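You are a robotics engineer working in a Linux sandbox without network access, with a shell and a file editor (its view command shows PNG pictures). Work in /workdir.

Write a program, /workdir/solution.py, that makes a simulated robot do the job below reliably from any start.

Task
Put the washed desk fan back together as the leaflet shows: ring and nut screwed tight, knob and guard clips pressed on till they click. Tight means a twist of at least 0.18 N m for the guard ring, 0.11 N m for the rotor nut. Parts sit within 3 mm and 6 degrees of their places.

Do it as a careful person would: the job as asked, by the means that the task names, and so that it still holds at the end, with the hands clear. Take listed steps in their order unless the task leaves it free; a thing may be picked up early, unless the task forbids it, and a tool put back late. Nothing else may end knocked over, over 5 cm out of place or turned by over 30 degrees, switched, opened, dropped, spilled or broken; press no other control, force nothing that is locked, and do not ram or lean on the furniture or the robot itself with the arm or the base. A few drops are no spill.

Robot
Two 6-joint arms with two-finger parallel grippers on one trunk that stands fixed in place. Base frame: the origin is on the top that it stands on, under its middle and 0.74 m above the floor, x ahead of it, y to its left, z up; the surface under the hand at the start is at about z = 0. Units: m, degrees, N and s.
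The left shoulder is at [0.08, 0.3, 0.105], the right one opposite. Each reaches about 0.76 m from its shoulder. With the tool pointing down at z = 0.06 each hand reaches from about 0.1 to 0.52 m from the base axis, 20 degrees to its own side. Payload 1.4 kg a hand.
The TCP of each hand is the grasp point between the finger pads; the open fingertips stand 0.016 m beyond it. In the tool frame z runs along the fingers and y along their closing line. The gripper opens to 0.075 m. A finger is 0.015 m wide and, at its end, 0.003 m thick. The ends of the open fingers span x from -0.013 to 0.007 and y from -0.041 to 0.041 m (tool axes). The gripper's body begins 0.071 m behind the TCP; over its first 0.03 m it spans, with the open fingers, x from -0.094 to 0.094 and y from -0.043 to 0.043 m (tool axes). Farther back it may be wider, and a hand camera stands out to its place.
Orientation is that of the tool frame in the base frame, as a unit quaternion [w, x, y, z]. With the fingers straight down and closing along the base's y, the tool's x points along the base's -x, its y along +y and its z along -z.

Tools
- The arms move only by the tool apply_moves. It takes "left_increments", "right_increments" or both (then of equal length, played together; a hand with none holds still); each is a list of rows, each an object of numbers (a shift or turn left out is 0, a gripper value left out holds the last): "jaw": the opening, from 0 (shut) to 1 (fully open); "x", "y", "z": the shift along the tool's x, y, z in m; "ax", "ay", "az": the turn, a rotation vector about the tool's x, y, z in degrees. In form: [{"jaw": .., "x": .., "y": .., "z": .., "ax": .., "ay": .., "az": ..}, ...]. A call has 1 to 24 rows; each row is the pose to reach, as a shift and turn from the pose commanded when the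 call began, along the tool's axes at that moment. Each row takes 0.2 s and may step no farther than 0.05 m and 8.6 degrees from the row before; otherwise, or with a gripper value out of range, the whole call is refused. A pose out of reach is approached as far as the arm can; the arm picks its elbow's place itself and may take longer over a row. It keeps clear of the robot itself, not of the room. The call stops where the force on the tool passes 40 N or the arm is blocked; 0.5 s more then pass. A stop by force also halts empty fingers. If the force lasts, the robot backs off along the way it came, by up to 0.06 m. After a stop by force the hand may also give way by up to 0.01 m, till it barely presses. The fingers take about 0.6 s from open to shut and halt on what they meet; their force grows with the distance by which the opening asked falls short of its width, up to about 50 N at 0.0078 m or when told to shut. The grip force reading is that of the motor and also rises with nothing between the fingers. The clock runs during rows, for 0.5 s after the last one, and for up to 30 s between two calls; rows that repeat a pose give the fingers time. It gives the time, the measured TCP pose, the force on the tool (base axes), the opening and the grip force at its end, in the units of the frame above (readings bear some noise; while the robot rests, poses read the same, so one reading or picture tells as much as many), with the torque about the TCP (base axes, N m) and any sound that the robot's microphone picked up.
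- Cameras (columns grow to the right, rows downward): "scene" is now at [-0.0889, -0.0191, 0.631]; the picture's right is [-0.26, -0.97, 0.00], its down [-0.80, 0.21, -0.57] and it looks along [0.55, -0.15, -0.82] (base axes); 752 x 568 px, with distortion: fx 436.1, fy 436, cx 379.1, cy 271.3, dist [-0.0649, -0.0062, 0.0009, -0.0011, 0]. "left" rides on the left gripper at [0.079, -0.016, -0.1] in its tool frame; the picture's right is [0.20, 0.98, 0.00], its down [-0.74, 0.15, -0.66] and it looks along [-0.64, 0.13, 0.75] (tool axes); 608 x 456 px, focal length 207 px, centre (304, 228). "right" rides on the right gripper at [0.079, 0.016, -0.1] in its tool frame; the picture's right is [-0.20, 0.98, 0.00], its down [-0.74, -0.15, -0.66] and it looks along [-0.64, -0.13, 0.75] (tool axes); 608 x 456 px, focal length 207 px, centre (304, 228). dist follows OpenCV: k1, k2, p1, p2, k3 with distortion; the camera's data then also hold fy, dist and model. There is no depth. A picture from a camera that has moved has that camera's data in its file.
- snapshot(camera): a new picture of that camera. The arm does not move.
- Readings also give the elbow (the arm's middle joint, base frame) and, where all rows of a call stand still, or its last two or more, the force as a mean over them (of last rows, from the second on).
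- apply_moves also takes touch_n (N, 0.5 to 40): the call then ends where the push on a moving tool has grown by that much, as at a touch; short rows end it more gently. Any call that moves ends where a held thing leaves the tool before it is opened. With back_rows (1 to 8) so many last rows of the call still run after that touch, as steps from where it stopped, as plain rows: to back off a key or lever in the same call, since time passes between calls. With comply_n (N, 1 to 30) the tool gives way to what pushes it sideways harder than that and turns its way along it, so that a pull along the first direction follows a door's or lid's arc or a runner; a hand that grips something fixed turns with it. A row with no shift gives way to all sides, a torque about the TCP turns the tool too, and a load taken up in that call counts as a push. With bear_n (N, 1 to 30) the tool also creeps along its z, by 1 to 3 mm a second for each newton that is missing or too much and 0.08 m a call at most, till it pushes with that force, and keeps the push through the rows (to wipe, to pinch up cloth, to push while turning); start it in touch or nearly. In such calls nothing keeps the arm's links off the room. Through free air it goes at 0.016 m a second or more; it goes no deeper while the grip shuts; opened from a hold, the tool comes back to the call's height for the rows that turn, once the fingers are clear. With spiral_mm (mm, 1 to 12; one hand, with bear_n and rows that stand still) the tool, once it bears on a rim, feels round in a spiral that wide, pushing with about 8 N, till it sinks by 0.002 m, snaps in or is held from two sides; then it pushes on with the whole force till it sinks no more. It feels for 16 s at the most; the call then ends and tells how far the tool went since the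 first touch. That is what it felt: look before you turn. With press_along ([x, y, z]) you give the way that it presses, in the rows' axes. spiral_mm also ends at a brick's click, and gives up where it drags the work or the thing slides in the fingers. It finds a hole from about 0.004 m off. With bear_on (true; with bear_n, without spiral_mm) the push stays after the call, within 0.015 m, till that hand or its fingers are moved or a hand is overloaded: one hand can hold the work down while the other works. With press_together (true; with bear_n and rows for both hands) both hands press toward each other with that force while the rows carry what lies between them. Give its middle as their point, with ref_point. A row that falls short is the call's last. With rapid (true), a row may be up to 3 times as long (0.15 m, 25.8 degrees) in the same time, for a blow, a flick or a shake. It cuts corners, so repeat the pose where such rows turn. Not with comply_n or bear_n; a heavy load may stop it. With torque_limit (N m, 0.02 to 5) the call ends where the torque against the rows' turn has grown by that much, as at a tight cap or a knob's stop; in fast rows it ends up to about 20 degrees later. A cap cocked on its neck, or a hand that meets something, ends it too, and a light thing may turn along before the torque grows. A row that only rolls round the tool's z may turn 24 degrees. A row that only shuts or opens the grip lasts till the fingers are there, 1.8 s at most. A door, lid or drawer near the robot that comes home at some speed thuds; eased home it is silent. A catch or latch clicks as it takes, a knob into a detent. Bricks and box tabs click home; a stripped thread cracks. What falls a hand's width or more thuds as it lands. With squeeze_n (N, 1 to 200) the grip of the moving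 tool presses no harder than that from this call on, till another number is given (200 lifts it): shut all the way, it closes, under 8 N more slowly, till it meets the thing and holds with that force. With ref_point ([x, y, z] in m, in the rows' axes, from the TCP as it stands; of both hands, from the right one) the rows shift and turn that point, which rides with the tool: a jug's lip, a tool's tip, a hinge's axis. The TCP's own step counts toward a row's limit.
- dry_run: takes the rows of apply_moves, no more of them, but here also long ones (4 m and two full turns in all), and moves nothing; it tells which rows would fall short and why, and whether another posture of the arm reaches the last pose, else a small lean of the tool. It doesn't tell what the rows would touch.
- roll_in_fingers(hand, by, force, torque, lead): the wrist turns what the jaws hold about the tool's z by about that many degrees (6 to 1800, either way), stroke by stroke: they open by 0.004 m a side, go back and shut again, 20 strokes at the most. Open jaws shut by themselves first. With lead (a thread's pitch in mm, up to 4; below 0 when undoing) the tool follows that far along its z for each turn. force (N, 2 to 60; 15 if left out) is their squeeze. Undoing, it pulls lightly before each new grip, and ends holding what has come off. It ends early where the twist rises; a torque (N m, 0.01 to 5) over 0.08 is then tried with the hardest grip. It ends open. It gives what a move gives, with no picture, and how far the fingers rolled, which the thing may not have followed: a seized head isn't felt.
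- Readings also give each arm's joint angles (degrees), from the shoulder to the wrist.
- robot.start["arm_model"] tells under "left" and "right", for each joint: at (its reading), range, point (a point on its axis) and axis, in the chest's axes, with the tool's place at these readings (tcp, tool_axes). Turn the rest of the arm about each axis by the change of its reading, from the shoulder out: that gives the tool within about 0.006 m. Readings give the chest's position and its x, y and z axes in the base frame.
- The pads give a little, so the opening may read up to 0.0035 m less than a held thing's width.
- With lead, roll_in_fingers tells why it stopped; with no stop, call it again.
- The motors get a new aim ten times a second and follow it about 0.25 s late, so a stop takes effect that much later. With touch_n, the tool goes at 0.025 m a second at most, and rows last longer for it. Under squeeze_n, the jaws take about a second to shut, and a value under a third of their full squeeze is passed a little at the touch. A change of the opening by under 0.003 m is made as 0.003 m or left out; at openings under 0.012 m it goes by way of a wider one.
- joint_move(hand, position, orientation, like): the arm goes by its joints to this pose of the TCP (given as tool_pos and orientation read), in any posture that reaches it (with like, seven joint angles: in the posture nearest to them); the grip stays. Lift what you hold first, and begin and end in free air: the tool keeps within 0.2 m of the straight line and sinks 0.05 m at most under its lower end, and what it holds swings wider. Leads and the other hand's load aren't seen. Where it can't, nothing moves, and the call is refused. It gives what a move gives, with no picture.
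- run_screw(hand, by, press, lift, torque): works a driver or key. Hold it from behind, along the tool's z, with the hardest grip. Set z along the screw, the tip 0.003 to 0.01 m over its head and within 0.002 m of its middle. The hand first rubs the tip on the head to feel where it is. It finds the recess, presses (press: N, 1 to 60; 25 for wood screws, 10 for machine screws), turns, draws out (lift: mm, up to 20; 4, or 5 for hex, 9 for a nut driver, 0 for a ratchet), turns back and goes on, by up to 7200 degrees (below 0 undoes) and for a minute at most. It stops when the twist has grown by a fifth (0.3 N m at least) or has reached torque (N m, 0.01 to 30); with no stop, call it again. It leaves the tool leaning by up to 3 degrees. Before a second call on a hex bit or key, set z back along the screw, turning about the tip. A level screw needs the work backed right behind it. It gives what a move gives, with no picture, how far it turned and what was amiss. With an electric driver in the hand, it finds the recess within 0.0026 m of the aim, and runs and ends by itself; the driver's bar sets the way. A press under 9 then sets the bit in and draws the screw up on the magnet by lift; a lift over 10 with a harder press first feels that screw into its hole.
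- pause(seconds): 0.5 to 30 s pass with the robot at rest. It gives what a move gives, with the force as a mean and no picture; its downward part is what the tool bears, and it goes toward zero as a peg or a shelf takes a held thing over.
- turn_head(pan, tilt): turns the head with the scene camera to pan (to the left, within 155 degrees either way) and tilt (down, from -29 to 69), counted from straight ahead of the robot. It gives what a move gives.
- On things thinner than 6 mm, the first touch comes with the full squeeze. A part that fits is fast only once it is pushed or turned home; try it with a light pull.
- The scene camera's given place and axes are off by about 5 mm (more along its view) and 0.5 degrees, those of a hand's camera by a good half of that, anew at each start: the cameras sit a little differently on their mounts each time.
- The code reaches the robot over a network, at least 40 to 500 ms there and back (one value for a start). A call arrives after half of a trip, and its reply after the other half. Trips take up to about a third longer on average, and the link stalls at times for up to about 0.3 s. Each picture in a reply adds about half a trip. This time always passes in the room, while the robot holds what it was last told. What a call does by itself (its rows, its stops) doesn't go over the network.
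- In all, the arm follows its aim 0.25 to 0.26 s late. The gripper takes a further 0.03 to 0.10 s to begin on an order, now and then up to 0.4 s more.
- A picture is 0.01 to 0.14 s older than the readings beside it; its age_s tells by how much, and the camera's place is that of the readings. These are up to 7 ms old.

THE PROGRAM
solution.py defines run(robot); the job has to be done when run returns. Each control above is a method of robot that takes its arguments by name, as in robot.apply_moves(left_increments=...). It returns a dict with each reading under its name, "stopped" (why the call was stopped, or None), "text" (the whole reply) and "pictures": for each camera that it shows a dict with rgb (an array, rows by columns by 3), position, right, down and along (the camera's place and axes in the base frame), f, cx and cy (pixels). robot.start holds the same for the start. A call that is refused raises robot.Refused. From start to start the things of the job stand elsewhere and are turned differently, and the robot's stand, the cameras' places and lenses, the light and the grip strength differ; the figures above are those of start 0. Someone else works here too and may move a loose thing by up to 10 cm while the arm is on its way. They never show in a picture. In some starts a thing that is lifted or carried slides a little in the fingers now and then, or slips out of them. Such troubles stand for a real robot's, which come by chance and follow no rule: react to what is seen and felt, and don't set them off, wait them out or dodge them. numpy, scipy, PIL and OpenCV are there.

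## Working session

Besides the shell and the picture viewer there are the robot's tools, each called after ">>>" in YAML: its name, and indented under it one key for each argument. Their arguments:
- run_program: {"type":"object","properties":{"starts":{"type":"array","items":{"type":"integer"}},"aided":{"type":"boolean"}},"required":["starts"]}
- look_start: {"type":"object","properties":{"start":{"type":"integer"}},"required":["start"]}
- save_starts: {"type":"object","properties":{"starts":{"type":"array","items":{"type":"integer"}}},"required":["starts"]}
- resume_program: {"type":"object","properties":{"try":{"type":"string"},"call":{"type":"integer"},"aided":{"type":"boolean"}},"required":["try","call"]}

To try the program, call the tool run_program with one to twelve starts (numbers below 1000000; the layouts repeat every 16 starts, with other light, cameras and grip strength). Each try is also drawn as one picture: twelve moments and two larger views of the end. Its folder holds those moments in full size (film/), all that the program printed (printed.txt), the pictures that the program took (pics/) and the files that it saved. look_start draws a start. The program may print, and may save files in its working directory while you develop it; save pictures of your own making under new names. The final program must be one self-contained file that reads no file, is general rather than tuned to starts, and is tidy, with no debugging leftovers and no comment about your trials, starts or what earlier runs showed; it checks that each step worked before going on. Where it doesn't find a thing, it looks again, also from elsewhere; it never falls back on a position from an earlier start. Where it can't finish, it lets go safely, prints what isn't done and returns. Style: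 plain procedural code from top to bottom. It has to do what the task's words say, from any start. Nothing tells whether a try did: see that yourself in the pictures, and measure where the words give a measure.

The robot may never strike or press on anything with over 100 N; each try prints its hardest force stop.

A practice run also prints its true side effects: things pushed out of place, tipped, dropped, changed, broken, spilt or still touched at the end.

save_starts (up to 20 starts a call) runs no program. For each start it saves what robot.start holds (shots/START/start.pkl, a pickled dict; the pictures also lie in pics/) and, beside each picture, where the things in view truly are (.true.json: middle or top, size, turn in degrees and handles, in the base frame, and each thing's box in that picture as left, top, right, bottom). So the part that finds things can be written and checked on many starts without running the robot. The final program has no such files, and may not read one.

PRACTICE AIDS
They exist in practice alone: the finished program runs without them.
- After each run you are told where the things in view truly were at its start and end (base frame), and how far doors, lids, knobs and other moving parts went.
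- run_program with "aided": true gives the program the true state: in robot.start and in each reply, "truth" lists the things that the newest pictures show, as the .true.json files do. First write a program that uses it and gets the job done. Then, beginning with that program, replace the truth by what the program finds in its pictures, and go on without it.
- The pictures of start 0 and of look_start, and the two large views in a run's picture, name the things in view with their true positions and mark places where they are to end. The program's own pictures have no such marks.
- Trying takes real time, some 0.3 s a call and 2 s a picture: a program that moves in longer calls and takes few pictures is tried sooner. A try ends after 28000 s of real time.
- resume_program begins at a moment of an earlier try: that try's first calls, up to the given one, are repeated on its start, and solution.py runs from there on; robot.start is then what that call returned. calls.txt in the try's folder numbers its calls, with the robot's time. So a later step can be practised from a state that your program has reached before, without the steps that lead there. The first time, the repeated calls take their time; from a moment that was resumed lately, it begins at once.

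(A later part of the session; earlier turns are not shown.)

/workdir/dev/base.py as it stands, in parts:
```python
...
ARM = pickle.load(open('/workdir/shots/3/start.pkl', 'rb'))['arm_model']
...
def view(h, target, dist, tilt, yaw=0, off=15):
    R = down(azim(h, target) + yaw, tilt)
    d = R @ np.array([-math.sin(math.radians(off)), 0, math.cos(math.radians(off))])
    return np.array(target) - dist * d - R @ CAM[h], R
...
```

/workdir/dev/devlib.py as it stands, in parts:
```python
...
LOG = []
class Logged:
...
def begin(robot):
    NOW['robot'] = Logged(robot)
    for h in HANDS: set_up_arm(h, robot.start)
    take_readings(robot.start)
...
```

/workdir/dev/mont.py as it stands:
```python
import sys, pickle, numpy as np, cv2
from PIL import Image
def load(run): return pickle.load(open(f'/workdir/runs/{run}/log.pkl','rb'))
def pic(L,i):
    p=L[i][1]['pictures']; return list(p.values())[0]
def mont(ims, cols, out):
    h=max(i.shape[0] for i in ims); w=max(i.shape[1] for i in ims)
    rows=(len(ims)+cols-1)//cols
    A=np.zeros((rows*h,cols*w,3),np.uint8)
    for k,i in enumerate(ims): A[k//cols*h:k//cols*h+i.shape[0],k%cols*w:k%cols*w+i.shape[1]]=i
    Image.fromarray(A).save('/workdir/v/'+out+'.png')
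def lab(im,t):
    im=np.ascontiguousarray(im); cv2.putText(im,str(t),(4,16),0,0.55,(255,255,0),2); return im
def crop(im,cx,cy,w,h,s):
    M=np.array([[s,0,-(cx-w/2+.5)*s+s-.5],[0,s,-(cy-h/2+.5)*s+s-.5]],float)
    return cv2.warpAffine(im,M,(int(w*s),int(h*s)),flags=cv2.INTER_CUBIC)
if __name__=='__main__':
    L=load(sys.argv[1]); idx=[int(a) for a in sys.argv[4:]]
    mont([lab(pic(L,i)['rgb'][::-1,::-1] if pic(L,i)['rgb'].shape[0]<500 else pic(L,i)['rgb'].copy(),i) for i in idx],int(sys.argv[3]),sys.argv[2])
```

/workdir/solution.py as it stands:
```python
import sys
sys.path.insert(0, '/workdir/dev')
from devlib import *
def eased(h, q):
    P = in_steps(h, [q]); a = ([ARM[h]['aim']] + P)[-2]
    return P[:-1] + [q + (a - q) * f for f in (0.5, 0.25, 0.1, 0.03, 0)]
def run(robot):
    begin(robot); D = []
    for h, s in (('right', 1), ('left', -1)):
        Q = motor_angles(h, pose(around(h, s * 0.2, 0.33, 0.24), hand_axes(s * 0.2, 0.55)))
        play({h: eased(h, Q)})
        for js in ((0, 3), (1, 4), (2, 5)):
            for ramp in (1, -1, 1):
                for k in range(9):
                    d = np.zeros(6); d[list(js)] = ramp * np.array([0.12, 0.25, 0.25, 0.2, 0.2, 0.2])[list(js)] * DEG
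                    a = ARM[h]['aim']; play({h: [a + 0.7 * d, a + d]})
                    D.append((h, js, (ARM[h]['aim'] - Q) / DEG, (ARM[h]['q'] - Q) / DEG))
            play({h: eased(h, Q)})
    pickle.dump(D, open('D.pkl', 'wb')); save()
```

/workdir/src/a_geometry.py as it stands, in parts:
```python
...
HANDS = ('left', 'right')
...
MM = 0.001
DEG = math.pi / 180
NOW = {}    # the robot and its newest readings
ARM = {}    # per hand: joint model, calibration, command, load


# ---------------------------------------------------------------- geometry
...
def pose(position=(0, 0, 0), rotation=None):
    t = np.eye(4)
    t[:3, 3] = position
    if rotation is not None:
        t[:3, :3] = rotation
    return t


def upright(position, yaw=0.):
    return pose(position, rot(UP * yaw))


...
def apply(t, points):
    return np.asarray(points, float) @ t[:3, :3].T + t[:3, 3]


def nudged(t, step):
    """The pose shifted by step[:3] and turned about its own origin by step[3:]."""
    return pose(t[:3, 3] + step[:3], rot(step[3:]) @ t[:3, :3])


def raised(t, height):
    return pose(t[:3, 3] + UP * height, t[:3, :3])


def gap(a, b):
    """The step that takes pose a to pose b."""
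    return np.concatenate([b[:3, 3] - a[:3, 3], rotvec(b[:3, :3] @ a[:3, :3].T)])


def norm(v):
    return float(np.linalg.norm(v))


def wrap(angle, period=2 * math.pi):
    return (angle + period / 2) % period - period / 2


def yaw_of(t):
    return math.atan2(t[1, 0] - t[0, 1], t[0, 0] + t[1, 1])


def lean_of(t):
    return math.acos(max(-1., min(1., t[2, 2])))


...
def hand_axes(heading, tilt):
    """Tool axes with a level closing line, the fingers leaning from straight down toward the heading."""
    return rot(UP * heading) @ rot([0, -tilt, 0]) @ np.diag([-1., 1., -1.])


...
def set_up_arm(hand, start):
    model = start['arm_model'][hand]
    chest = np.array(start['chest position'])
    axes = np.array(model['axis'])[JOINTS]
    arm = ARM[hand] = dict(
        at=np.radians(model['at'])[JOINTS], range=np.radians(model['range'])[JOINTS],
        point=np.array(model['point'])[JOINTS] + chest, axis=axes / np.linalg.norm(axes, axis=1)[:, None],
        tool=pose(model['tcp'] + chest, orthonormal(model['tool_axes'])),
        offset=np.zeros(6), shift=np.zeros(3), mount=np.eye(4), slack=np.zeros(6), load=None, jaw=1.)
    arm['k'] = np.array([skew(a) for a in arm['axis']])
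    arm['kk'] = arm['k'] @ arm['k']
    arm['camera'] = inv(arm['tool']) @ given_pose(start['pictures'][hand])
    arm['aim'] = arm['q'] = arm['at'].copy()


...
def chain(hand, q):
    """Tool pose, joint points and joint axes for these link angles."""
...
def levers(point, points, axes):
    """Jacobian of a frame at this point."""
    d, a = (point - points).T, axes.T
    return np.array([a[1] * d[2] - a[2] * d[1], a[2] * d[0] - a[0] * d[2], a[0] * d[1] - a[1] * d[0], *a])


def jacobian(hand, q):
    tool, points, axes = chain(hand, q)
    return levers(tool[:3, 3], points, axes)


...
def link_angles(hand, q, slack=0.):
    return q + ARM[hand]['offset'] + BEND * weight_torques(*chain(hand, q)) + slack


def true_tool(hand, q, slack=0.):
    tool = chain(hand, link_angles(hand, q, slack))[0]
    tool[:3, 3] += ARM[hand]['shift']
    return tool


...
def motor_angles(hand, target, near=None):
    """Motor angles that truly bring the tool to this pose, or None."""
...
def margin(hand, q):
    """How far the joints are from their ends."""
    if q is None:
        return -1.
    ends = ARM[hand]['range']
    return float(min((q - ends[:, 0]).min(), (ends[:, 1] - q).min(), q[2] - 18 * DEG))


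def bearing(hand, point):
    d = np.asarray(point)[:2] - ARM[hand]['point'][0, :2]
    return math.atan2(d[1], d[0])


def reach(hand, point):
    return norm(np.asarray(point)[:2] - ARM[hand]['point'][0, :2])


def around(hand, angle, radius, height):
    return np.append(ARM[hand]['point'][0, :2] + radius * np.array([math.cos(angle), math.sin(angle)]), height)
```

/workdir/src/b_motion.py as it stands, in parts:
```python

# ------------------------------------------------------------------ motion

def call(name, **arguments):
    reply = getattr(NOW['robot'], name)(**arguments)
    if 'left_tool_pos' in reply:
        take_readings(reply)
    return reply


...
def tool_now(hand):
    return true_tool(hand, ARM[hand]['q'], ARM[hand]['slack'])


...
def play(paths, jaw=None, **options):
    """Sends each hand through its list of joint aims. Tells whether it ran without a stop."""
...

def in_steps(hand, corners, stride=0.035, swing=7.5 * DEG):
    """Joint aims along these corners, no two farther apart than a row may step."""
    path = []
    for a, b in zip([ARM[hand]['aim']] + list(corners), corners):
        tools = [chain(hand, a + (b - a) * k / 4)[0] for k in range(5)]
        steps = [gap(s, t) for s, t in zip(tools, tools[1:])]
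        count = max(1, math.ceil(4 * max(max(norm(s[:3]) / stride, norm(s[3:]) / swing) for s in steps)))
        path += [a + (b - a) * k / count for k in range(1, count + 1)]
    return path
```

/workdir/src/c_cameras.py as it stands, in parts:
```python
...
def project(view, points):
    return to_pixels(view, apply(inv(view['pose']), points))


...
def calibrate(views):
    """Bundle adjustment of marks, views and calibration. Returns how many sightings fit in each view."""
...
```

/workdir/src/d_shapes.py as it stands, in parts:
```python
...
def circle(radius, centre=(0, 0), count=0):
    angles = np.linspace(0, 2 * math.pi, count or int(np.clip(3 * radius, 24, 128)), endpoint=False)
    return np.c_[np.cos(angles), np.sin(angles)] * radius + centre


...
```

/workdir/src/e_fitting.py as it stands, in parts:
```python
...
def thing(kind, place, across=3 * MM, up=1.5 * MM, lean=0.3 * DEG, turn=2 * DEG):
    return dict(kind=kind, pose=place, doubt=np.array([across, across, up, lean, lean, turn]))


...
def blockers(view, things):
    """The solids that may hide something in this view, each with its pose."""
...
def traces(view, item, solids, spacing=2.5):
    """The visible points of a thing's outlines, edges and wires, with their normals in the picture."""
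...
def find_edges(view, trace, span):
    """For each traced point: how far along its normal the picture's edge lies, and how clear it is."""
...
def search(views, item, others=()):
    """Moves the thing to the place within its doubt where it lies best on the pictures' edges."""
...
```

```bash
cd /workdir; python - <<'E'
import json,glob
for n in (0,1,10):
    for f in sorted(glob.glob(f'shots/{n}/pics/*.true.json')):
        d=json.load(open(f)); L=d if isinstance(d,list) else d.get('things',d)
        for t in L:
            if any(k in t['name'] for k in ('leaf','shirt','tray')) and ('scene' in f or 'leaf' in t['name']): print(n,{k:v for k,v in t.items() if k in('name','centre','size','yaw','tilt','foot_top_z')})
import pickle,numpy as np
s=pickle.load(open('shots/0/start.pkl','rb'))
import sys; sys.path.insert(0,'dev')
from devlib import *
for h in HANDS: set_up_arm(h,s)
T,P,A=chain('left',ARM['left']['at'])
print(apply(inv(T),P)*1000); print(P); print(A)
E
cat dev/base.py | sed -n 1,86p | grep -n "def " ; cat runs/009_start15/solution.py | head -60
```

```text
0 {'name': 'daisy t-shirt', 'centre': [0.282, 0.437, 0.044]}
0 {'name': 'right fan tray', 'centre': [0.335, -0.515, 0.006], 'size': [0.33, 0.32, 0.011], 'yaw': -90.0, 'tilt': 0, 'foot_top_z': [0.0, 0.011]}
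0 {'name': 'left fan tray', 'centre': [0.335, 0.125, 0.006], 'size': [0.33, 0.32, 0.011], 'yaw': -90.0, 'tilt': 0, 'foot_top_z': [0.0, 0.011]}
1 {'name': 'desk fan leaflet', 'centre': [0.597, -0.095, 0.133], 'size': [0.42, 0.193, 0.265], 'yaw': -90.0, 'tilt': 0, 'foot_top_z': [0.0, 0.265]}
1 {'name': 'desk fan leaflet', 'centre': [0.597, -0.095, 0.133], 'size': [0.42, 0.193, 0.265], 'yaw': -90.0, 'tilt': 0, 'foot_top_z': [0.0, 0.265]}
1 {'name': 'left fan tray', 'centre': [0.335, 0.225, 0.006], 'size': [0.33, 0.32, 0.011], 'yaw': -90.0, 'tilt': 0, 'foot_top_z': [0.0, 0.011]}
1 {'name': 'right fan tray', 'centre': [0.335, -0.415, 0.006], 'size': [0.33, 0.32, 0.011], 'yaw': -90.0, 'tilt': 0, 'foot_top_z': [0.0, 0.011]}
1 {'name': 'daisy t-shirt', 'centre': [0.282, 0.537, 0.044]}
1 {'name': 'desk fan leaflet', 'centre': [0.597, -0.095, 0.133], 'size': [0.42, 0.193, 0.265], 'yaw': -90.0, 'tilt': 0, 'foot_top_z': [0.0, 0.265]}
10 {'name': 'desk fan leaflet', 'centre': [0.647, -0.145, 0.133], 'size': [0.42, 0.193, 0.265], 'yaw': -90.0, 'tilt': 0, 'foot_top_z': [0.0, 0.265]}
10 {'name': 'desk fan leaflet', 'centre': [0.647, -0.145, 0.133], 'size': [0.42, 0.193, 0.265], 'yaw': -90.0, 'tilt': 0, 'foot_top_z': [0.0, 0.265]}
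10 {'name': 'left fan tray', 'centre': [0.385, 0.175, 0.006], 'size': [0.33, 0.32, 0.011], 'yaw': -90.0, 'tilt': 0, 'foot_top_z': [0.0, 0.011]}
10 {'name': 'right fan tray', 'centre': [0.385, -0.465, 0.006], 'size': [0.33, 0.32, 0.011], 'yaw': -90.0, 'tilt': 0, 'foot_top_z': [0.0, 0.011]}
10 {'name': 'daisy t-shirt', 'centre': [0.332, 0.487, 0.044]}
10 {'name': 'desk fan leaflet', 'centre': [0.647, -0.145, 0.133], 'size': [0.42, 0.193, 0.265], 'yaw': -90.0, 'tilt': 0, 'foot_top_z': [0.0, 0.265]}
[[ 335.73    4.94   56.93]
 [ 316.46    4.52   15.69]
 [ 207.81    2.41 -224.97]
 [ -43.95   -0.41 -240.32]
 [ -83.47   -0.43 -166.3 ]
 [ -43.99   -0.07 -131.  ]]
[[0.06 0.3  0.06]
 [0.08 0.3  0.1 ]
 [0.19 0.3  0.34]
 [0.45 0.3  0.35]
 [0.48 0.3  0.28]
 [0.44 0.3  0.25]]
[[ 0.    0.   -1.  ]
 [ 0.01  1.    0.  ]
 [ 0.01  1.    0.  ]
 [ 0.01  1.    0.  ]
 [ 1.   -0.01 -0.02]
 [ 0.02  0.    1.  ]]
6:def qR(q): return Rot.from_quat([q[1], q[2], q[3], q[0]]).as_matrix()
7:def Rz(d): return Rot.from_euler('z', d, degrees=True).as_matrix()
8:def Ry(d): return Rot.from_euler('y', d, degrees=True).as_matrix()
9:def Rx(d): return Rot.from_euler('x', d, degrees=True).as_matrix()
11:def down(yaw=0., pitch=0., roll=0.): return Rz(yaw) @ Ry(-pitch) @ Rx(roll) @ DOWN
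13:def init(robot):
16:def pose(h): return np.array(S.last[h + '_tool_pos']), qR(S.last[h + '_orientation'])
17:def call(name, **kw):
22:def row(p0, R0, p, R, jaw=None):
27:def move(h, p, R=None, jaw=None, step=0.03, astep=7., hold=0, **kw):
41:def snap(c): return call('snapshot', camera=c)
42:def things(name, r=None):
46:def save(): pickle.dump(LOG, open('log.pkl', 'wb'))
50:def kin(h):
55:def joints(h): return np.array(S.last[h + '_joint angles'])[J]
56:def azim(h, p): d = np.array(p) - BASE[h]; return math.degrees(math.atan2(d[1], d[0]))
57:def play(h, way, jaw=None, **kw):
67:def jmove(h, p, R, jaw=None, hold=1):
76:def view(h, target, dist, tilt, yaw=0, off=15):
80:def up(h, az=None, r=0.3, z=0.28):
83:def look(h, target, dist, tilt, yaw=0, off=15, tag=''):
import sys
sys.path.insert(0, '/workdir/dev')
from devlib import *
def posture(h, p, yaw, tilt, off=(0,0,0)):
    for extra in range(0, 50, 3):
        R = hand_axes(bearing(h, p) + yaw, tilt + extra * DEG)
        q = motor_angles(h, pose(np.array(p) - R @ np.array(off), R))
        if margin(h, q) > 3 * DEG: return q
def high(h, q):
    t = true_tool(h, q); p = t[:3, 3]
    if p[2] > 0.24: return q
    return posture(h, around(h, bearing(h, p), min(reach(h, p), 0.42), 0.25), 0, 0.3)
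def go(h, q, via=True, jaw=None):
    P = in_steps(h, ([high(h, ARM[h]['aim']), high(h, q)] if via else []) + [q]); a = ([ARM[h]['aim']] + P)[-2]
    ok = play({h: P[:-1] + [q + (a - q) * f for f in (0.5, 0.25, 0.1, 0.03, 0, 0)]}, jaw)
    if not ok: print('stopped', NOW['reply']['text'][:200])
def shot(h, tag):
    v = look(h); print(len(LOG) - 1, tag, h, end='; '); return v
def run(robot):
    begin(robot); views = []
    for h in HANDS: go(h, high(h, ARM[h]['aim']))
    for h, s in (('left', -1), ('right', 1)):
        for az, r, z, yaw, tilt in ((0, .28, .27, 0, 30), (0, .42, .26, 35, 35), (-10, .33, .32, 45, 50), (20, .45, .30, 0, 55), (20, .30, .25, -45, 35), (40, .42, .27, -40, 40), (40, .27, .31, -10, 45), (10, .25, .26, 25, 25)):
            go(h, posture(h, around(h, s * az * DEG, r, z), s * yaw * DEG, tilt * DEG), False); views.append(shot(h, 'cal'))
        go(h, posture(h, around(h, -s * 75 * DEG, 0.2, 0.26), 0, 0.5), False)
    for pan in (35, 0, -35):
        call('turn_head', pan=pan, tilt=58); views.append(shot('scene', 'pan'))
    n = calibrate(views); c = calibration_values(); print(n.astype(int))
    for v in c[:30].reshape(2, 15): print('   ', v[:3] * 1e3, v[3:12] / DEG, v[12:] * 1e3)
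    T = {}
    for x in LOG[-6:]:
        for t in x[1].get('truth', []): T[(t['name'], tuple(np.round(t['centre'], 2)))] = t
    for h, s in (('left', -1), ('right', 1)):
        seen = set()
        for t in T.values():
            nm = t['name']; p = np.array(t['centre'])
            mine = {'left': ('rear guard', 'speed knob', 'guard ring', 'rotor nut'), 'right': ('fan rotor', 'front guard', 'guard clip')}[h]
            if nm not in mine or nm in seen or (nm == 'guard clip' and p[1] > -0.2): continue
            seen.add(nm); p[2] = t['foot_top_z'][1]; big = 'r guard' in nm or 't guard' in nm
            for k, (yaw, tilt) in enumerate(((-45, 15), (0, -5), (45, 15), (0, 28))):
                q = posture(h, p, yaw * DEG, tilt * DEG, (0.02, 0, 0.11) if big else (0.005, 0, 0.085))
                if q is not None: go(h, q, k == 0); shot(h, nm)
        b = [t for t in T.values() if t['name'] == 'desk fan body'][0]; y = b['yaw'] * DEG; d = np.array([np.sin(y), -np.cos(y), 0])
        ax = np.array(b['centre']) - 0.038 * d; ax[2] = 0.1
        for k, (yaw, tilt, off) in enumerate(((-40, 25, (.05, 0, .13)), (0, 15, (.05, 0, .13)), (40, 25, (.05, 0, .13)), (0, 40, (.06, 0, .08)))):
            q = posture(h, ax, yaw * DEG, tilt * DEG, off)
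            if q is not None: go(h, q, k == 0); shot(h, 'body')
        go(h, posture(h, around(h, -s * 20 * DEG, 0.25, 0.26), 0, 0.5))
    P = np.array([0.33, 0, 0.3])
    for a, b in (('right', 'left'), ('left', 'right')):
        s = 1 if a == 'right' else -1
        go(a, posture(a, P, 0, 60 * DEG), False, 1)
        go(b, posture(b, P, 0, 65 * DEG, (0.02, 0, 0.09)), False, 1); shot(b, 'grip open')
        go(a, ARM[a]['aim'], False, 0.1); shot(b, 'grip shut'); shot(a, 'own')
        go(b, posture(b, P, s * 25 * DEG, 50 * DEG, (0.02, 0, 0.09)), False, 1); shot(b, 'grip shut')
        go(a, posture(a, P, -s * 30 * DEG, 60 * DEG), False, 0.5); shot(b, 'grip half'); shot(a, 'own'); shot('scene', 'grip')
        go(b, posture(b, around(b, 0, 0.25, 0.3), 0, 0.8), False); go(a, posture(a, around(a, 0, 0.25, 0.3), 0, 0.8), False)
    save()
```

```bash
cd /workdir; python - <<'E'
import re
s=open('src/b_motion.py').read()
s=s[:s.index('def in_steps')]
s=s.replace('''# ------------------------------------------------------------------ motion
''','''# ------------------------------------------------------------------ motion
# Each joint is a spring with friction. Aims are set beyond the wanted angles by what the
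# friction takes, and by what is needed for a push.

STIFF = np.array([80., 80., 80., 10., 10., 10.])    # N m per radian
SCATTER = 0.16 * DEG                                # how exactly a joint can be put
''')
s+='''def drive(hand, path, jaw=None, pushes=None, learn=False):
    """Takes the motors through these angles. Pushes: a force and a torque at the TCP for each of them."""
    arm = ARM[hand]
    aims, held, way = [], arm['q'], np.zeros(6)
    for k, q in enumerate(path):
        moving = np.abs(q - held) > 0.06 * DEG
        way, held = np.where(moving, np.sign(q - held), way), np.where(moving, q, held)
        aims.append(q + arm['sag'] + way * arm['drag'])
        if pushes is not None:
            aims[-1] += jacobian(hand, q).T @ pushes[k] / STIFF
    done = play({hand: aims}, jaw)
    if done and learn:
        miss = np.clip(path[-1] - arm['q'], -0.6 * DEG, 0.6 * DEG) * np.abs(way)
        arm['sag'] = arm['sag'] + 0.45 * miss
        arm['drag'] = np.clip(arm['drag'] + 0.15 * miss * way, 0.1 * DEG, 1.2 * DEG)
    return done


def paced(hand, corners, stride):
    """Motor angles along these corners, a row's length apart, that start and end gently."""
    fine = np.vstack([np.linspace(a, b, 5)[1:] for a, b in zip(corners, corners[1:])])
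    fine = np.vstack([corners[0], fine])
    tools = [chain(hand, q)[0] for q in fine]
    steps = [gap(a, b) for a, b in zip(tools, tools[1:])]
    way = np.cumsum([0] + [max(norm(s[:3]) / stride, norm(s[3:]) / min(6.5 * DEG, 5 * stride), 1e-6) for s in steps])
    last = min(1., way[-1])
    main = np.linspace(0, way[-1] - 0.6 * last, math.ceil(way[-1] - 0.6 * last) + 1)
    stops = np.concatenate([[0.35 * main[1]], main[1:], way[-1] - last * np.array([0.3, 0.12, 0.035, 0])])
    return list(np.array([np.interp(stops, way, angles) for angles in fine.T]).T)


def line(hand, target):
    """Motor angles along the straight line to this pose, or None."""
    corners = [ARM[hand]['q']]
    start = true_tool(hand, corners[0])
    step = gap(start, target)
    count = math.ceil(max(norm(step[:3]) / 0.015, norm(step[3:]) / (10 * DEG), 1))
    for k in range(1, count + 1):
        corners.append(motor_angles(hand, nudged(start, step * k / count), corners[-1]))
        if margin(hand, corners[-1]) < min(0.7 * DEG, margin(hand, corners[0])):
            return None
    return corners


def glide(hand, target, stride=0.012, jaw=None, learn=True):
    corners = line(hand, target)
    return corners is not None and drive(hand, paced(hand, corners, stride), jaw, learn=learn)


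def settle(hand, target, point, across=0.5 * MM, up=1.2 * MM, turn=1. * DEG, tries=7):
    """Brings this point of the tool to its place in the target pose, moving only the joints that help."""
    weight = 1 / np.array([across, across, up, turn, turn, turn])
    for attempt in range(tries + 1):
        q, now = ARM[hand]['q'], tool_now(hand)
        error = gap(now @ pose(point), target @ pose(point)) * weight
        if max(norm(error[:2]), abs(error[2]), norm(error[3:])) < 1 or attempt == tries:
            return norm(error[:2]) < 2
        j = levers(apply(now, point), *chain(hand, link_angles(hand, q))[1:]) * weight[:, None]
        choices = []
        for subset in range(1, 64):
            used = j * [(subset >> i) & 1 for i in range(6)]
            step = np.linalg.solve(used.T @ used + np.eye(6) / (20 * DEG) ** 2, used.T @ error)
            choices.append((norm(error - used @ step) ** 2 + norm(used * SCATTER) ** 2, subset, step))
        step = min(choices)[2]
        step = np.where(np.abs(step) > 1e-9, np.sign(step) * np.maximum(np.abs(step), 0.07 * DEG), 0)
        wanted = np.clip(q + step, *(ARM[hand]['range'] + [0.5 * DEG, -0.5 * DEG]).T)
        if not drive(hand, [q + (wanted - q) * f for f in (0.5, 0.85, 1)], learn=True):
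            return False


def set_jaw(hand, opening, squeeze=None):
    """Opens or shuts the fingers; returns the gap between them."""
    options = {} if squeeze is None else dict(squeeze_n=squeeze)
    play({hand: [ARM[hand]['aim']] * 2}, opening / FULL_GAP, **options)
    return finger_gap(hand)


def finger_gap(hand):
    return NOW['reply'][hand + '_finger_gap']
'''
open('src/b_motion.py','w').write(s)
a=open('src/a_geometry.py').read()
a=a.replace("slack=np.zeros(6), load=None, jaw=1.)","slack=np.zeros(6), load=None,\n        sag=np.array([0., -0.15, 0.1, -0.1, 0., 0.]) * DEG, drag=np.array([0.22, 0.5, 0.27, 0.33, 0.32, 0.27]) * DEG)")
a=a.replace("ARM = {}    # per hand: joint model, calibration, command, load\n","ARM = {}    # per hand: joint model, calibration, command, load\nWORLD = []  # the fan's parts, where they were last seen\n")
a=a.replace("DEG = math.pi / 180\n","DEG = math.pi / 180\nFULL_GAP = 0.075\n")
open('src/a_geometry.py','w').write(a)
E
cat > src/f_planning.py <<'E'


# ---------------------------------------------------------------- planning
# The arms and their loads are balls; what stands on the table is upright posts.

POSTS = {    # x, y, radius and top, in the part's frame
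    'body': [(-34, 34, 38, 20), (-34, -34, 38, 20), (20, 0, 68, 20), (60, 0, 61, 20), (104, 20, 35, 20), (104, -20, 35, 20),
             (0, 0, 37, 105), (0, 46, 17, 82), (0, -46, 17, 82), (0, 0, 21, 109), (0, 0, 13, 121), (0, 0, 6, 168),
             (*KNOB_PIN, 3, 31)],
    'knob': [(0, 0, 13, 16)], 'ring': [(0, 0, 22, 12)], 'nut': [(0, 0, 14, 20)], 'clip': [(0, 0, 7.5, 15)],
    'rear guard': [(0, 0, 91, 48), *[(*pin, 9, 48) for pin in PINS], *[(*pin, 3, 62) for pin in PINS]],
    'rotor': [(0, 0, 76, 21), (0, 0, 18, 30)],
    'front guard': [(0, 0, 91, 7), (0, 0, 82, 25), (0, 0, 55, 30), (0, 0, 40, 33), (0, 0, 22, 48),
                    *[(*pin, 9, 4) for pin in PINS]]}
FINGER_BALLS = np.array([(3, 1.5, 13, 3), (-3, 1.5, 13, 3), (2, 3, 5, 4.5), (-9, 3, 5, 4.5), (1, 4, -5, 6), (-10, 4, -5, 6),
                         (-21, 4, -5, 6), (-1, 6, -20, 9), (-16, 6, -20, 9), (-30, 6, -21, 9), (-4, 9, -42, 13),
                         (-25, 9, -42, 13), (-47, 9, -42, 13)]) * MM
PALM_BALLS = np.array([*[(x, y, -80, 24) for x in (-10, -45, -80) for y in (-28, 0, 28)], (-44, 0, -115, 42),
                       (25, 0, -105, 18), (55, 0, -108, 18), (-75, 0, -170, 45)]) * MM
MAST = np.array([0, 0, 0.05, 0.7])


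def posts_of(things):
    rows = [MAST]
    for item in things:
        posts = np.array(POSTS[item['kind']], float) * MM
        tops = apply(item['pose'], posts[:, [0, 1, 3]])
        grown = posts[:, 2] + (0.008 if lean_of(item['pose']) > 0.5 else 0)
        rows += list(np.c_[tops[:, :2], grown, np.maximum(tops[:, 2], item['pose'][2, 3] + posts[:, 2] * math.sin(lean_of(item['pose'])))])
    return np.array(rows)


def hand_balls(hand, opening):
    finger = FINGER_BALLS + [0, opening / 2, 0, 0]
    return np.vstack([finger, finger * [1, -1, 1, 1], PALM_BALLS, [*ARM[hand]['camera'][:3, 3] + [0.006, 0, -0.005], 0.02]])


def load_balls(hand):
    load = ARM[hand]['load']
    if load is None:
        return np.zeros((0, 4))
    form = SHAPES[load['kind']]
    points = np.vstack([form['edges'][::5, 0]] + [s['points'][::3] for s in form['solids']])
    points = points[::1 + len(points) // 90]
    return np.c_[apply(load['grip'], points), np.full(len(points), 2 * MM)]


def arm_balls(hand, q, carried):
    """The balls of an arm at these angles; carried are those that ride with the tool."""
    tool, points, _ = chain(hand, link_angles(hand, q))
    links = np.vstack([np.linspace(points[2], points[3], 5), np.linspace(points[1], points[2], 4)[1:3]])
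    balls = np.vstack([np.c_[apply(tool, carried[:, :3]), carried[:, 3]], np.c_[links, np.full(len(links), 0.045)]])
    balls[:, :3] += ARM[hand]['shift']
    return balls


def surroundings(hand, ignore=()):
    """Posts, the other arm's balls, and the x behind which the leaflet leans."""
    other = HANDS[hand == 'left']
    held = [ARM[h]['load'] for h in HANDS]
    posts = posts_of([t for t in WORLD if not any(t is u for u in (*ignore, *held))])
    carried = np.vstack([hand_balls(other, finger_gap(other)), load_balls(other)])
    return posts, arm_balls(other, ARM[other]['q'], carried), NOW.get('back', 0.5)


def clearance(balls, posts, others, back, floor=0.):
    across = np.linalg.norm(balls[:, None, :2] - posts[:, :2], axis=2) - posts[:, 2]
    above = balls[:, None, 2] - posts[:, 3]
    to_posts = (np.hypot(np.maximum(across, 0), np.maximum(above, 0)) + np.minimum(np.maximum(across, above), 0)).min(1)
    to_arm = (np.linalg.norm(balls[:, None, :3] - others[:, :3], axis=2) - others[:, 3]).min(1) - 0.01
    to_back = (back - balls[:, 0]) * 0.91 + balls[:, 2] * 0.42
    return float((np.minimum.reduce([to_posts, to_arm, to_back, balls[:, 2] - floor]) - balls[:, 3]).min())


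def posture(hand, point, heading, tilt, offset=(0, 0, 0)):
    """Motor angles with this offset from the TCP at the point; the fingers lean farther out if they must."""
    for extra in range(0, 60, 3):
        axes = hand_axes(heading, tilt + extra * DEG)
        q = motor_angles(hand, pose(point - axes @ np.array(offset, float), axes))
        if margin(hand, q) > 3 * DEG:
            return q
    return None


def ways_out(hand, q):
    """Postures above this one, from which the arm may swing."""
    tool = true_tool(hand, q)
    place, side = tool[:3, 3], bearing(hand, tool[:3, 3])
    heading, tilt = math.atan2(-tool[0, 1], tool[1, 1]), math.atan2(tool[2, 0] * -1, -tool[2, 2])
    found = [q]
    for height in (0.12, 0.18, 0.24, 0.3, 0.36):
        if height > place[2] + 0.02:
            found.append(posture(hand, np.append(place[:2], height), side + wrap(heading - side) * (1 if height < 0.2 else 0.5), tilt))
    for height in (0.2, 0.28, 0.36):
        found.append(posture(hand, around(hand, side, min(0.22, reach(hand, place)), height), side, 0.3))
    return [q for q in found if q is not None]


def route(hand, goal):
    """Corners of a path to these motor angles that keeps clear of everything, or None."""
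    start, room = ARM[hand]['q'], surroundings(hand)
    carried = np.vstack([hand_balls(hand, finger_gap(hand)), load_balls(hand)])
    free = lambda q: clearance(arm_balls(hand, q, carried), *room, floor=0.011)
    at_start, at_goal = free(start), free(goal)
    nodes = [ways_out(hand, start), ways_out(hand, goal)]
    length = lambda a, b: norm((a - b) * [0.4, 0.45, 0.35, 0.2, 0.15, 0.06])
    known = {}

    def passable(a, b, wide):
        key = a.tobytes(), b.tobytes(), wide
        if key not in known:
            steps = np.linspace(a, b, 2 + int(length(a, b) / 0.012))[1:]
            known[key] = all(free(q) > min(wide, at_start - 0.003 + 0.2 * length(q, start), at_goal - 0.003 + 0.2 * length(q, goal))
                             for q in steps[np.argsort(np.arange(len(steps)) % 4, kind='stable')])
        return known[key]

    ways = [[start, a, b, goal] for a in nodes[0] for b in nodes[1]]
    ways += [[start, a, c, d, b, goal] for a in nodes[0][1:3] for c in nodes[0][-3:] for d in nodes[1][-3:] for b in nodes[1][1:3]]
    ways.sort(key=lambda way: sum(map(length, way, way[1:])))
    for wide in (0.025, 0.012):
        for way in ways:
            legs = [(a, b) for a, b in zip(way, way[1:]) if a is not b]
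            if all(passable(a, b, wide) for a, b in legs):
                return [start] + [b for _, b in legs]
    return None


def travel(hand, goal, jaw=None):
    corners = route(hand, goal) if goal is not None else None
    return corners is not None and drive(hand, paced(hand, corners, 0.025 if ARM[hand]['load'] else 0.035), jaw, learn=True)


def park(hand):
    side = (1 if hand == 'left' else -1) * 60 * DEG
    return travel(hand, posture(hand, around(hand, side, 0.2, 0.26), side, 0.5))
E
cat >> dev/devlib.py <<'E'
NAMES={'desk fan body':'body','rear guard':'rear guard','fan rotor':'rotor','front guard':'front guard','speed knob':'knob','guard ring':'ring','rotor nut':'nut','guard clip':'clip'}
def true_pose(t):
    y=t['yaw']*DEG; p=np.array(t['centre']); p[2]=t['foot_top_z'][0]
    if t['name']=='desk fan body': y-=math.pi/2; p[:2]-=0.034*np.array([math.cos(y),math.sin(y)])
    return upright(p,y)
BASE_CALLS=[0]; SHOTS=[]
def ncall(): return BASE_CALLS[0]+len(LOG)-1
def checkpoint(name):
    pickle.dump((ARM,HEAD,WORLD,{k:v for k,v in NOW.items() if k!='robot'},ncall()),open('ck_%s.pkl'%name,'wb'))
    print('CK',name,'call',ncall(),'t=%.1f'%NOW['reply']['clock'])
def restore(robot,run,name):
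    a,h,w,n,c=pickle.load(open(f'/workdir/runs/{run}/ck_{name}.pkl','rb'))
    ARM.update(a); HEAD.update(h); WORLD[:]=w; NOW.update(n); BASE_CALLS[0]=c
    if robot is not None: NOW['robot']=Logged(robot)
_look=look
def look(name):
    v=_look(name); v['i']=ncall(); SHOTS.append({k:x for k,x in v.items()}); return v
def save():
    pickle.dump([(n,{k:v for k,v in r.items() if k!='pictures'},kw) for n,r,kw in LOG], open('log.pkl','wb'))
    pickle.dump((ARM,HEAD,SHOTS,DRAWN),open('shots.pkl','wb'))
DRAWN=[]
def show(view,things,others=(),tag=''):
    DRAWN.append(({k:v for k,v in view.items() if isinstance(k,str) and k not in('smooth','marks','looks','matches')},[dict(t) for t in things],[dict(t) for t in others],tag))
def part(kind): return next(t for t in WORLD if t['kind']==kind)
def ps(t): return '(%.1f %.1f %.1f | %.1f %.1f %.1f)'%(*t[:3,3]*1000,-t[1,2]/DEG,t[0,2]/DEG,yaw_of(t)/DEG)
def tell(*kinds):
    r=call('snapshot',camera='scene')
    print('  truth:','; '.join('%s %s tilt %s'%(NAMES[t['name']],ps(true_pose(t)),t.get('tilt')) for t in r.get('truth',[]) if NAMES.get(t['name']) in kinds))
def lag(h): return (ARM[h]['aim']-ARM[h]['q']-ARM[h]['sag'])/DEG
def sound():
    t=NOW['reply']['text']; return ' '.join(l for l in t.replace('. ','.\n').split('\n') if any(k in l.lower() for k in('sound','click','thud','crack','stop','reach','left the','hear')))
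def calib_all():
    views=[]
    for h in HANDS:
        p=tool_now(h)[:3,3]; q=posture(h,around(h,bearing(h,p),min(reach(h,p),0.42),0.25),bearing(h,p),0.3)
        drive(h,paced(h,[ARM[h]['q'],q],0.035))
    for h, s in (('left', -1), ('right', 1)):
        for az, r, z, yaw, tilt in ((0, .28, .27, 0, 30), (0, .42, .26, 35, 35), (-10, .33, .32, 45, 50), (20, .45, .30, 0, 55), (20, .30, .25, -45, 35), (40, .42, .27, -40, 40), (40, .27, .31, -10, 45), (10, .25, .26, 25, 25),(-75,.2,.26,0,30)):
            q=posture(h, around(h, s * az * DEG, r, z), s*(az+yaw) * DEG, tilt * DEG)
            drive(h,paced(h,[ARM[h]['q'],q],0.035),learn=True)
            if az>-70: views.append(look(h))
    for pan in (35, -35, 0):
        call('turn_head', pan=pan, tilt=58); views.append(look('scene'))
    print(calibrate(views).astype(int))
    T=[]
    for x in LOG[-6:]:
        for t in x[1].get('truth', []):
            if t['name'] in NAMES and not any(u['name']==t['name'] and norm(np.array(u['centre'])-t['centre'])<0.005 for u in T): T.append(t)
    WORLD[:]=[thing(NAMES[t['name']],true_pose(t),across=5*MM,up=3*MM) for t in T]
    NOW['back']=max(0.5,max(p[0]+p[2] for p in posts_of(WORLD))+0.015)
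    SHOTS.clear()
E
cat > dev/see.py <<'E'
# see.py RUN out cols [size] items...   item: d<k> = drawn overlay k, r<k> = raw crop of drawn k, or call number of a shot
import sys; sys.path.insert(0,'/workdir/dev')
from devlib import *
import mont
def overlay(view, things, others=(), size=500, pad=14, span=3, box=None, marks=True):
    S=blockers(view,list(things)+list(others)); TR=[traces(view,t,S) for t in things]; TR=[t for t in TR if len(t['points'])]
    if not TR: return cv2.resize(view['rgb'][::-1,::-1],(size,size*3//4))
    P=np.vstack([t['pixels'] for t in TR]); lo,hi=P.min(0)-pad,P.max(0)+pad; c=(lo+hi)/2; w=max((hi-lo).max(),70)
    if box is not None: c=project(view,box[0]); w=box[1]
    s=size/w; M=np.array([[s,0,size/2-c[0]*s],[0,s,size/2-c[1]*s]])
    if view['name']!='scene': M=np.array([[-s,0,size/2+c[0]*s],[0,-s,size/2+c[1]*s]])
    im=cv2.warpAffine(view['rgb'],M,(size,size),flags=cv2.INTER_CUBIC)
    for t in TR if marks else []:
        off,cl=find_edges(view,t,span)
        for p,n,o,c_ in zip(t['pixels'],t['normals'],off,cl):
            a=M@[*p,1]; b=M@[*(p+n*o),1]
            if c_>0.15: cv2.line(im,tuple((a*16).astype(int)),tuple((b*16).astype(int)),(255,0,255),1,cv2.LINE_AA,4)
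            cv2.circle(im,tuple((a*16).astype(int)),18,(0,0,255) if c_>0.15 else (255,0,0),-1,cv2.LINE_AA,4)
    return im
def load(run):
    a,h,S,D=pickle.load(open(glob.glob(f'/workdir/runs/{run}*/shots.pkl')[0],'rb')); ARM.update(a); HEAD.update(h); return {v['i']:v for v in S},D
if __name__=='__main__':
    S,D=load(sys.argv[1]); size=int(sys.argv[3]); ims=[]
    for a in sys.argv[4:]:
        if a[0] in 'dr':
            v,t,o,tag=D[int(a[1:])]; ims.append(mont.lab(overlay(v,t,o,size,marks=a[0]=='d'),f"{a} #{v['i']} {tag}"))
        else:
            k,*c=a.split(','); v=S[int(k)]; im=v['rgb'] if v['name']=='scene' else v['rgb'][::-1,::-1]
            if c: im=mont.crop(np.ascontiguousarray(im),int(c[0]),int(c[1]),int(c[2]),int(c[2]),size/int(c[2]))
            else: im=cv2.resize(im,(size,size*3//4),interpolation=cv2.INTER_AREA)
            ims.append(mont.lab(im,k))
    mont.mont(ims,int(sys.argv[2]),'a')
E
cat > solution.py <<'E'
import sys
sys.path.insert(0, '/workdir/dev')
from devlib import *
def run(robot):
    begin(robot)
    calib_all()
    for t in WORLD: print(t['kind'], ps(t['pose']), end='; ')
    checkpoint('cal')
    h = 'right'
    print(ARM[h]['sag'] / DEG, ARM[h]['drag'] / DEG)
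    rng = np.random.default_rng(0)
    for k in range(8):
        p = around(h, rng.uniform(-0.6, 0.0), rng.uniform(0.25, 0.35), 0.16)
        T = pose(p, hand_axes(bearing(h, p) + rng.uniform(-.5, .5), 0.35))
        ok = travel(h, motor_angles(h, raised(T, 0.03))); e0 = gap(tool_now(h), raised(T, 0.03))[:3] * 1e3
        glide(h, T); e1 = gap(tool_now(h), T)[:3] * 1e3
        n = len(LOG); s = settle(h, T, (0, 0, 0.01)); e2 = gap(tool_now(h) @ pose((0, 0, .01)), T @ pose((0, 0, .01)))
        print(ok, e0, e1, len(LOG) - n, s, e2[:3] * 1e3, e2[3:] / DEG)
    print(ARM[h]['sag'] / DEG, ARM[h]['drag'] / DEG)
    print(NOW['reply']['text'])
    save()
E
```

```text
(no output)
```

>>> run_program:
  starts: [3]
  aided: true

```text
start 3: the program ran to its end; ended at 125 s after 71 calls; force stops 0; side effects: none; picture: runs/011_start3/film.png
truly, at the start (base frame, m): desk fan body middle [0.422, -0.052, 0.084], turned -90.0 degrees; rear guard middle [0.376, 0.378, 0.036], turned -179.0 degrees; fan rotor middle [0.304, -0.279, 0.02], turned -55.0 degrees; front guard middle [0.447, -0.432, 0.029], turned -90.0 degrees; speed knob middle [0.245, 0.217, 0.013], turned -8.0 degrees; guard ring middle [0.475, 0.165, 0.011], turned -90.0 degrees; rotor nut middle [0.407, 0.185, 0.015], turned -52.0 degrees; guard clip middle [0.202, 0.264, 0.007], turned 85.0 degrees; guard clip middle [0.329, 0.165, 0.013], turned 155.0 degrees; guard clip middle [0.464, -0.311, 0.013], turned 121.0 degrees; guard clip middle [0.327, -0.431, 0.013], turned -129.0 degrees; left fan tray middle [0.385, 0.275, 0.006], turned -90.0 degrees; right fan tray middle [0.385, -0.365, 0.006], turned -90.0 degrees; daisy t-shirt middle [0.332, 0.587, 0.044], its own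 corners (two of the hem, then the upper outer ends) [[0.34, 0.493, 0.003], [0.314, 0.597, 0.002], [0.461, 0.506, 0.012], [0.273, 0.518, 0.001]], the middle of its top edge [0.364, 0.697, 0.005], 12% lying open; desk fan leaflet middle [0.647, -0.045, 0.133], turned -90.0 degrees
truly, at the end (base frame, m): desk fan body middle [0.422, -0.052, 0.084], turned -90.0 degrees; rear guard middle [0.376, 0.378, 0.036], turned -179.0 degrees; fan rotor middle [0.304, -0.279, 0.02], turned -55.0 degrees; front guard middle [0.447, -0.432, 0.029], turned -90.0 degrees; speed knob middle [0.245, 0.217, 0.013], turned -8.0 degrees; guard ring middle [0.475, 0.165, 0.011], turned -90.0 degrees; rotor nut middle [0.407, 0.185, 0.015], turned -52.0 degrees; guard clip middle [0.202, 0.264, 0.007], turned 85.0 degrees; guard clip middle [0.329, 0.165, 0.013], turned 155.0 degrees; guard clip middle [0.464, -0.311, 0.013], turned 121.0 degrees; guard clip middle [0.327, -0.431, 0.013], turned -129.0 degrees; right fan tray middle [0.385, -0.365, 0.006], turned -90.0 degrees; daisy t-shirt middle [0.332, 0.587, 0.044], its own corners (two of the hem, then the upper outer ends) [[0.34, 0.493, 0.003], [0.314, 0.597, 0.002], [0.461, 0.506, 0.012], [0.273, 0.518, 0.001]], the middle of its top edge [0.364, 0.697, 0.005], 12% lying open; left fan tray middle [0.385, 0.275, 0.006], turned -90.0 degrees
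[153 195 144 324 205 249 184 157 197 150 205 160 152 180 202 129 208 242 265]
body (456.0 -52.0 0.0 | -0.0 0.0 -180.0); rear guard (376.0 378.0 5.0 | -0.0 0.0 -179.0); rotor (304.0 -279.0 5.0 | -0.0 0.0 -55.0); front guard (447.0 -432.0 5.0 | -0.0 0.0 -90.0); knob (245.0 217.0 5.0 | -0.0 0.0 -8.0); ring (475.0 165.0 5.0 | -0.0 0.0 -90.0); nut (407.0 185.0 5.0 | -0.0 0.0 -52.0); clip (202.0 264.0 -3.0 | -0.0 0.0 85.0); clip (329.0 165.0 5.0 | -0.0 0.0 155.0); clip (464.0 -311.0 5.0 | -0.0 0.0 121.0); clip (327.0 -431.0 5.0 | -0.0 0.0 -129.0); CK cal call 42 t=64.7
[ 0.19  0.21 -0.11  0.03  0.08  0.19] [0.13 0.48 0.13 0.34 0.32 0.44]
True [-1.85 -1.27 -0.65] [-1.25 -0.78 -1.09] 1 True [0.39 0.18 1.05] [ 0.37 -0.55  0.18]
True [ 1.46 -1.78  2.37] [-0.98  0.4  -1.39] 2 True [-0.19 -0.04  0.37] [-0.06 -0.02 -0.25]
True [ 0.79 -0.44  1.05] [-1.07  1.55  0.25] 2 True [-0.11 -0.39  0.14] [-0.56  0.08 -0.74]
True [-1.    0.2  -0.36] [-1.91  0.1  -1.01] 4 True [ 0.38 -0.07  0.88] [-0.25 -0.15  0.37]
True [ 1.18 -0.68  0.51] [ 0.2  -0.11 -2.05] 2 True [-0.23 -0.2  -0.08] [ 0.19 -0.46  0.04]
True [ 1.38 -1.59  0.58] [-1.47  0.01 -0.11] 1 True [0.07 0.2  0.16] [ 0.02 -0.21 -0.11]
True [ 1.27 -0.06  2.  ] [-1.12  1.39  0.03] 1 True [-0.44  0.07  0.31] [-0.32  0.04  0.76]
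True [ 0.04 -1.32  0.29] [ 0.26 -0.36 -0.68] 0 True [ 0.23 -0.36 -0.69] [ 0.11  0.12 -0.31]
[-0.12 -0.11 -0.03 -0.11  0.04  0.02] [0.13 0.56 0.52 0.41 0.22 0.26]
clock: 125.2
left_tool_pos: [0.1111, 0.4938, 0.2629]
left_orientation: [0.211, -0.588, 0.763, 0.165]
left_ft_force: [-0.4, -0.2, -0.4]
left_wrist_torque: [0.03, -0.03, -0.01]
left_finger_gap: 0.075
left_grip_force: 0.0
left_joint angles: [-75.1, -24.9, 0.0, 93.0, 80.7, 90.2, 0.1]
left_elbow: [0.0368, 0.2118, 0.3452]
right_tool_pos: [0.3336, -0.4556, 0.1619]
right_orientation: [0.166, 0.144, 0.975, -0.014]
right_ft_force: [1.9, -1.3, 1.4]
right_wrist_torque: [0.03, 0.02, -0.03]
right_finger_gap: 0.075
right_grip_force: 0.0
right_joint angles: [-30.8, 2.1, 0.0, 93.8, 65.7, 84.3, -13.1]
right_elbow: [0.0848, -0.3149, 0.3691]
right joints allow a turn about the tool's z of: [140.0, -110.0]
chest position: [-0.0001, -0.0, 0.1049]
chest axes: [[1.0, 0.0, 0.0], [0.0, 1.0, 0.0], [0.0, 0.0, 1.0]]
head pan, tilt: [0.0, 58.0]
```

```bash
cd /workdir; cat >> dev/devlib.py <<'E'
PINCH=np.array([0,0,0.010])
def grip_pose(point,heading,tilt): 
    R=hand_axes(heading,tilt); return pose(np.array(point)-R@PINCH,R)
def others_of(*ts): return [t for t in WORLD if not any(t is u for u in ts)]
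def refit(views,items,tag='',across=4*MM,up=3*MM,lean=0.5*DEG,turn=3*DEG,srch=True):
    for t in items:
        t['doubt']=np.array([across,across,up,lean,lean,turn])
        if srch: search(views,t,others_of(t))
    vs=fit(views,items,others_of(*items))
    for v in vs: show(v,items,others_of(*items),tag)
    print(' fit',tag,'d%d'%(len(DRAWN)-1),'; '.join('%s %s f%.2f n%d'%(t['kind'],ps(t['pose']),t['fits'],t['seen']) for t in items))
    return vs
def wrench(h):
    return np.linalg.solve(jacobian(h,ARM[h]['q']).T,(ARM[h]['aim']-ARM[h]['q']-ARM[h]['sag'])*STIFF)
E
cat > solution.py <<'E'
import sys
sys.path.insert(0, '/workdir/dev')
from devlib import *
def run(robot):
    restore(robot, '011_start3', 'cal')
    h = 'right'; b = part('body'); ax = b['pose'][:3, 3]
    hd = bearing(h, ax)
    V = []
    for yaw in (-0.5, 0.):
        print(travel(h, posture(h, ax + UP * 0.11, hd + yaw, 0.4, (0.03, 0, 0.12)))); V.append(look(h))
    refit(V, [b], 'body')
    z0 = b['pose'][2, 3]
    for hh in HANDS: ARM[hh]['shift'][2] -= z0
    HEAD['dz'] = z0; b['pose'][2, 3] = 0
    ax = b['pose'][:3, 3]
    G = grip_pose(ax + UP * 0.118, hd, 20 * DEG)
    print(travel(h, posture(h, ax + UP * 0.19, hd, 20 * DEG, PINCH)))
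    set_jaw(h, 0.05)
    print(glide(h, raised(G, 0.02)), glide(h, G), settle(h, G, PINCH, across=1 * MM))
    look(h)
    print('gap', set_jaw(h, 0), NOW['reply'][h + '_grip_force'])
    checkpoint('held')
    T = tool_now(h); b['grip'] = inv(T) @ b['pose']; ARM[h]['load'] = b
    for k in range(1, 7):
        q = motor_angles(h, raised(T, 0.004 * k), ARM[h]['q'])
        F = np.array([0, 0, min(k * 2, 8), 0, 0, 0])
        drive(h, [q] * 3, pushes=[F] * 3)
        print(k, gap(T, tool_now(h))[:3] * 1e3, gap(T, tool_now(h))[3:] / DEG, wrench(h), NOW['reply'][h + '_ft_force'], sound())
    look(h); tell('body')
    save()
E
```

```text
(no output)
```

>>> resume_program:
  try: "011_start3"
  call: 42
  aided: true

```text
start 3: the program ran to its end; ended at 93 s after 20 calls; force stops 0; side effects: df body is still touched; picture: runs/012_start3/film.png
truly, at the start (base frame, m): desk fan body middle [0.422, -0.052, 0.084], turned -90.0 degrees; rear guard middle [0.376, 0.378, 0.036], turned -179.0 degrees; fan rotor middle [0.304, -0.279, 0.02], turned -55.0 degrees; front guard middle [0.447, -0.432, 0.029], turned -90.0 degrees; speed knob middle [0.245, 0.217, 0.013], turned -8.0 degrees; guard ring middle [0.475, 0.165, 0.011], turned -90.0 degrees; rotor nut middle [0.407, 0.185, 0.015], turned -52.0 degrees; guard clip middle [0.202, 0.264, 0.007], turned 85.0 degrees; guard clip middle [0.329, 0.165, 0.013], turned 155.0 degrees; guard clip middle [0.464, -0.311, 0.013], turned 121.0 degrees; guard clip middle [0.327, -0.431, 0.013], turned -129.0 degrees; left fan tray middle [0.385, 0.275, 0.006], turned -90.0 degrees; right fan tray middle [0.385, -0.365, 0.006], turned -90.0 degrees; daisy t-shirt middle [0.332, 0.587, 0.044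], its own corners (two of the hem, then the upper outer ends) [[0.34, 0.493, 0.003], [0.314, 0.597, 0.002], [0.461, 0.506, 0.012], [0.273, 0.518, 0.001]], the middle of its top edge [0.364, 0.697, 0.005], 12% lying open; desk fan leaflet middle [0.647, -0.045, 0.133], turned -90.0 degrees
truly, at the end (base frame, m): desk fan body middle [0.42, -0.054, 0.099], turned -90.0 degrees; rear guard middle [0.376, 0.378, 0.036], turned -179.0 degrees; fan rotor middle [0.304, -0.279, 0.02], turned -55.0 degrees; front guard middle [0.447, -0.432, 0.029], turned -90.0 degrees; speed knob middle [0.245, 0.217, 0.013], turned -8.0 degrees; guard ring middle [0.475, 0.165, 0.011], turned -90.0 degrees; rotor nut middle [0.407, 0.185, 0.015], turned -52.0 degrees; guard clip middle [0.202, 0.264, 0.007], turned 85.0 degrees; guard clip middle [0.329, 0.165, 0.013], turned 155.0 degrees; guard clip middle [0.327, -0.431, 0.013], turned -129.0 degrees; desk fan leaflet middle [0.647, -0.045, 0.133], turned -90.0 degrees; daisy t-shirt middle [0.332, 0.587, 0.044], its own corners (two of the hem, then the upper outer ends) [[0.34, 0.493, 0.003], [0.314, 0.597, 0.002], [0.461, 0.506, 0.012], [0.273, 0.518, 0.001]], the middle of its top edge [0.364, 0.697, 0.005], 12% lying open; right fan tray middle [0.385, -0.365, 0.006], turned -90.0 degrees; left fan tray middle [0.385, 0.275, 0.006], turned -90.0 degrees
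True
True
 fit body d1 body (455.7 -50.8 -5.4 | 0.0 0.7 -179.6) f0.90 n741
True
True True True
gap 0.0251 57.1
CK held call 54 t=85.3
1 [ 0.27 -0.22  0.23] [ 0.03  0.   -0.07] [26.03 15.5  19.14 -4.2   6.95  0.23] [-4.4, -3.0, -5.3] 
2 [-1.3  -0.56  0.8 ] [-0.49  0.88 -0.  ] [15.09  9.48 15.09 -2.52  3.97  0.13] [-0.3, -0.4, -4.3] 
3 [-2.95 -1.47  3.39] [-0.75  1.29  0.01] [16.68  9.83 19.88 -2.64  4.33  0.14] [-4.6, -2.3, -12.1] 
4 [0.29 1.15 9.66] [-0.17  0.48  0.1 ] [14.98  8.71 19.31 -2.43  3.99  0.13] [2.9, 2.5, -6.6] 
5 [-1.69 -0.23 14.47] [-0.38  0.67  0.08] [20.46 11.9  24.39 -3.26  5.39  0.17] [-0.7, -1.4, -10.5] 
6 [-2.36 -0.8  16.88] [-0.41  0.72  0.08] [47.47 27.88 42.63 -7.56 12.44  0.39] [-2.6, -0.3, -10.9] 
  truth: body (454.0 -54.0 11.0 | -0.0 0.0 -180.0) tilt 1
```

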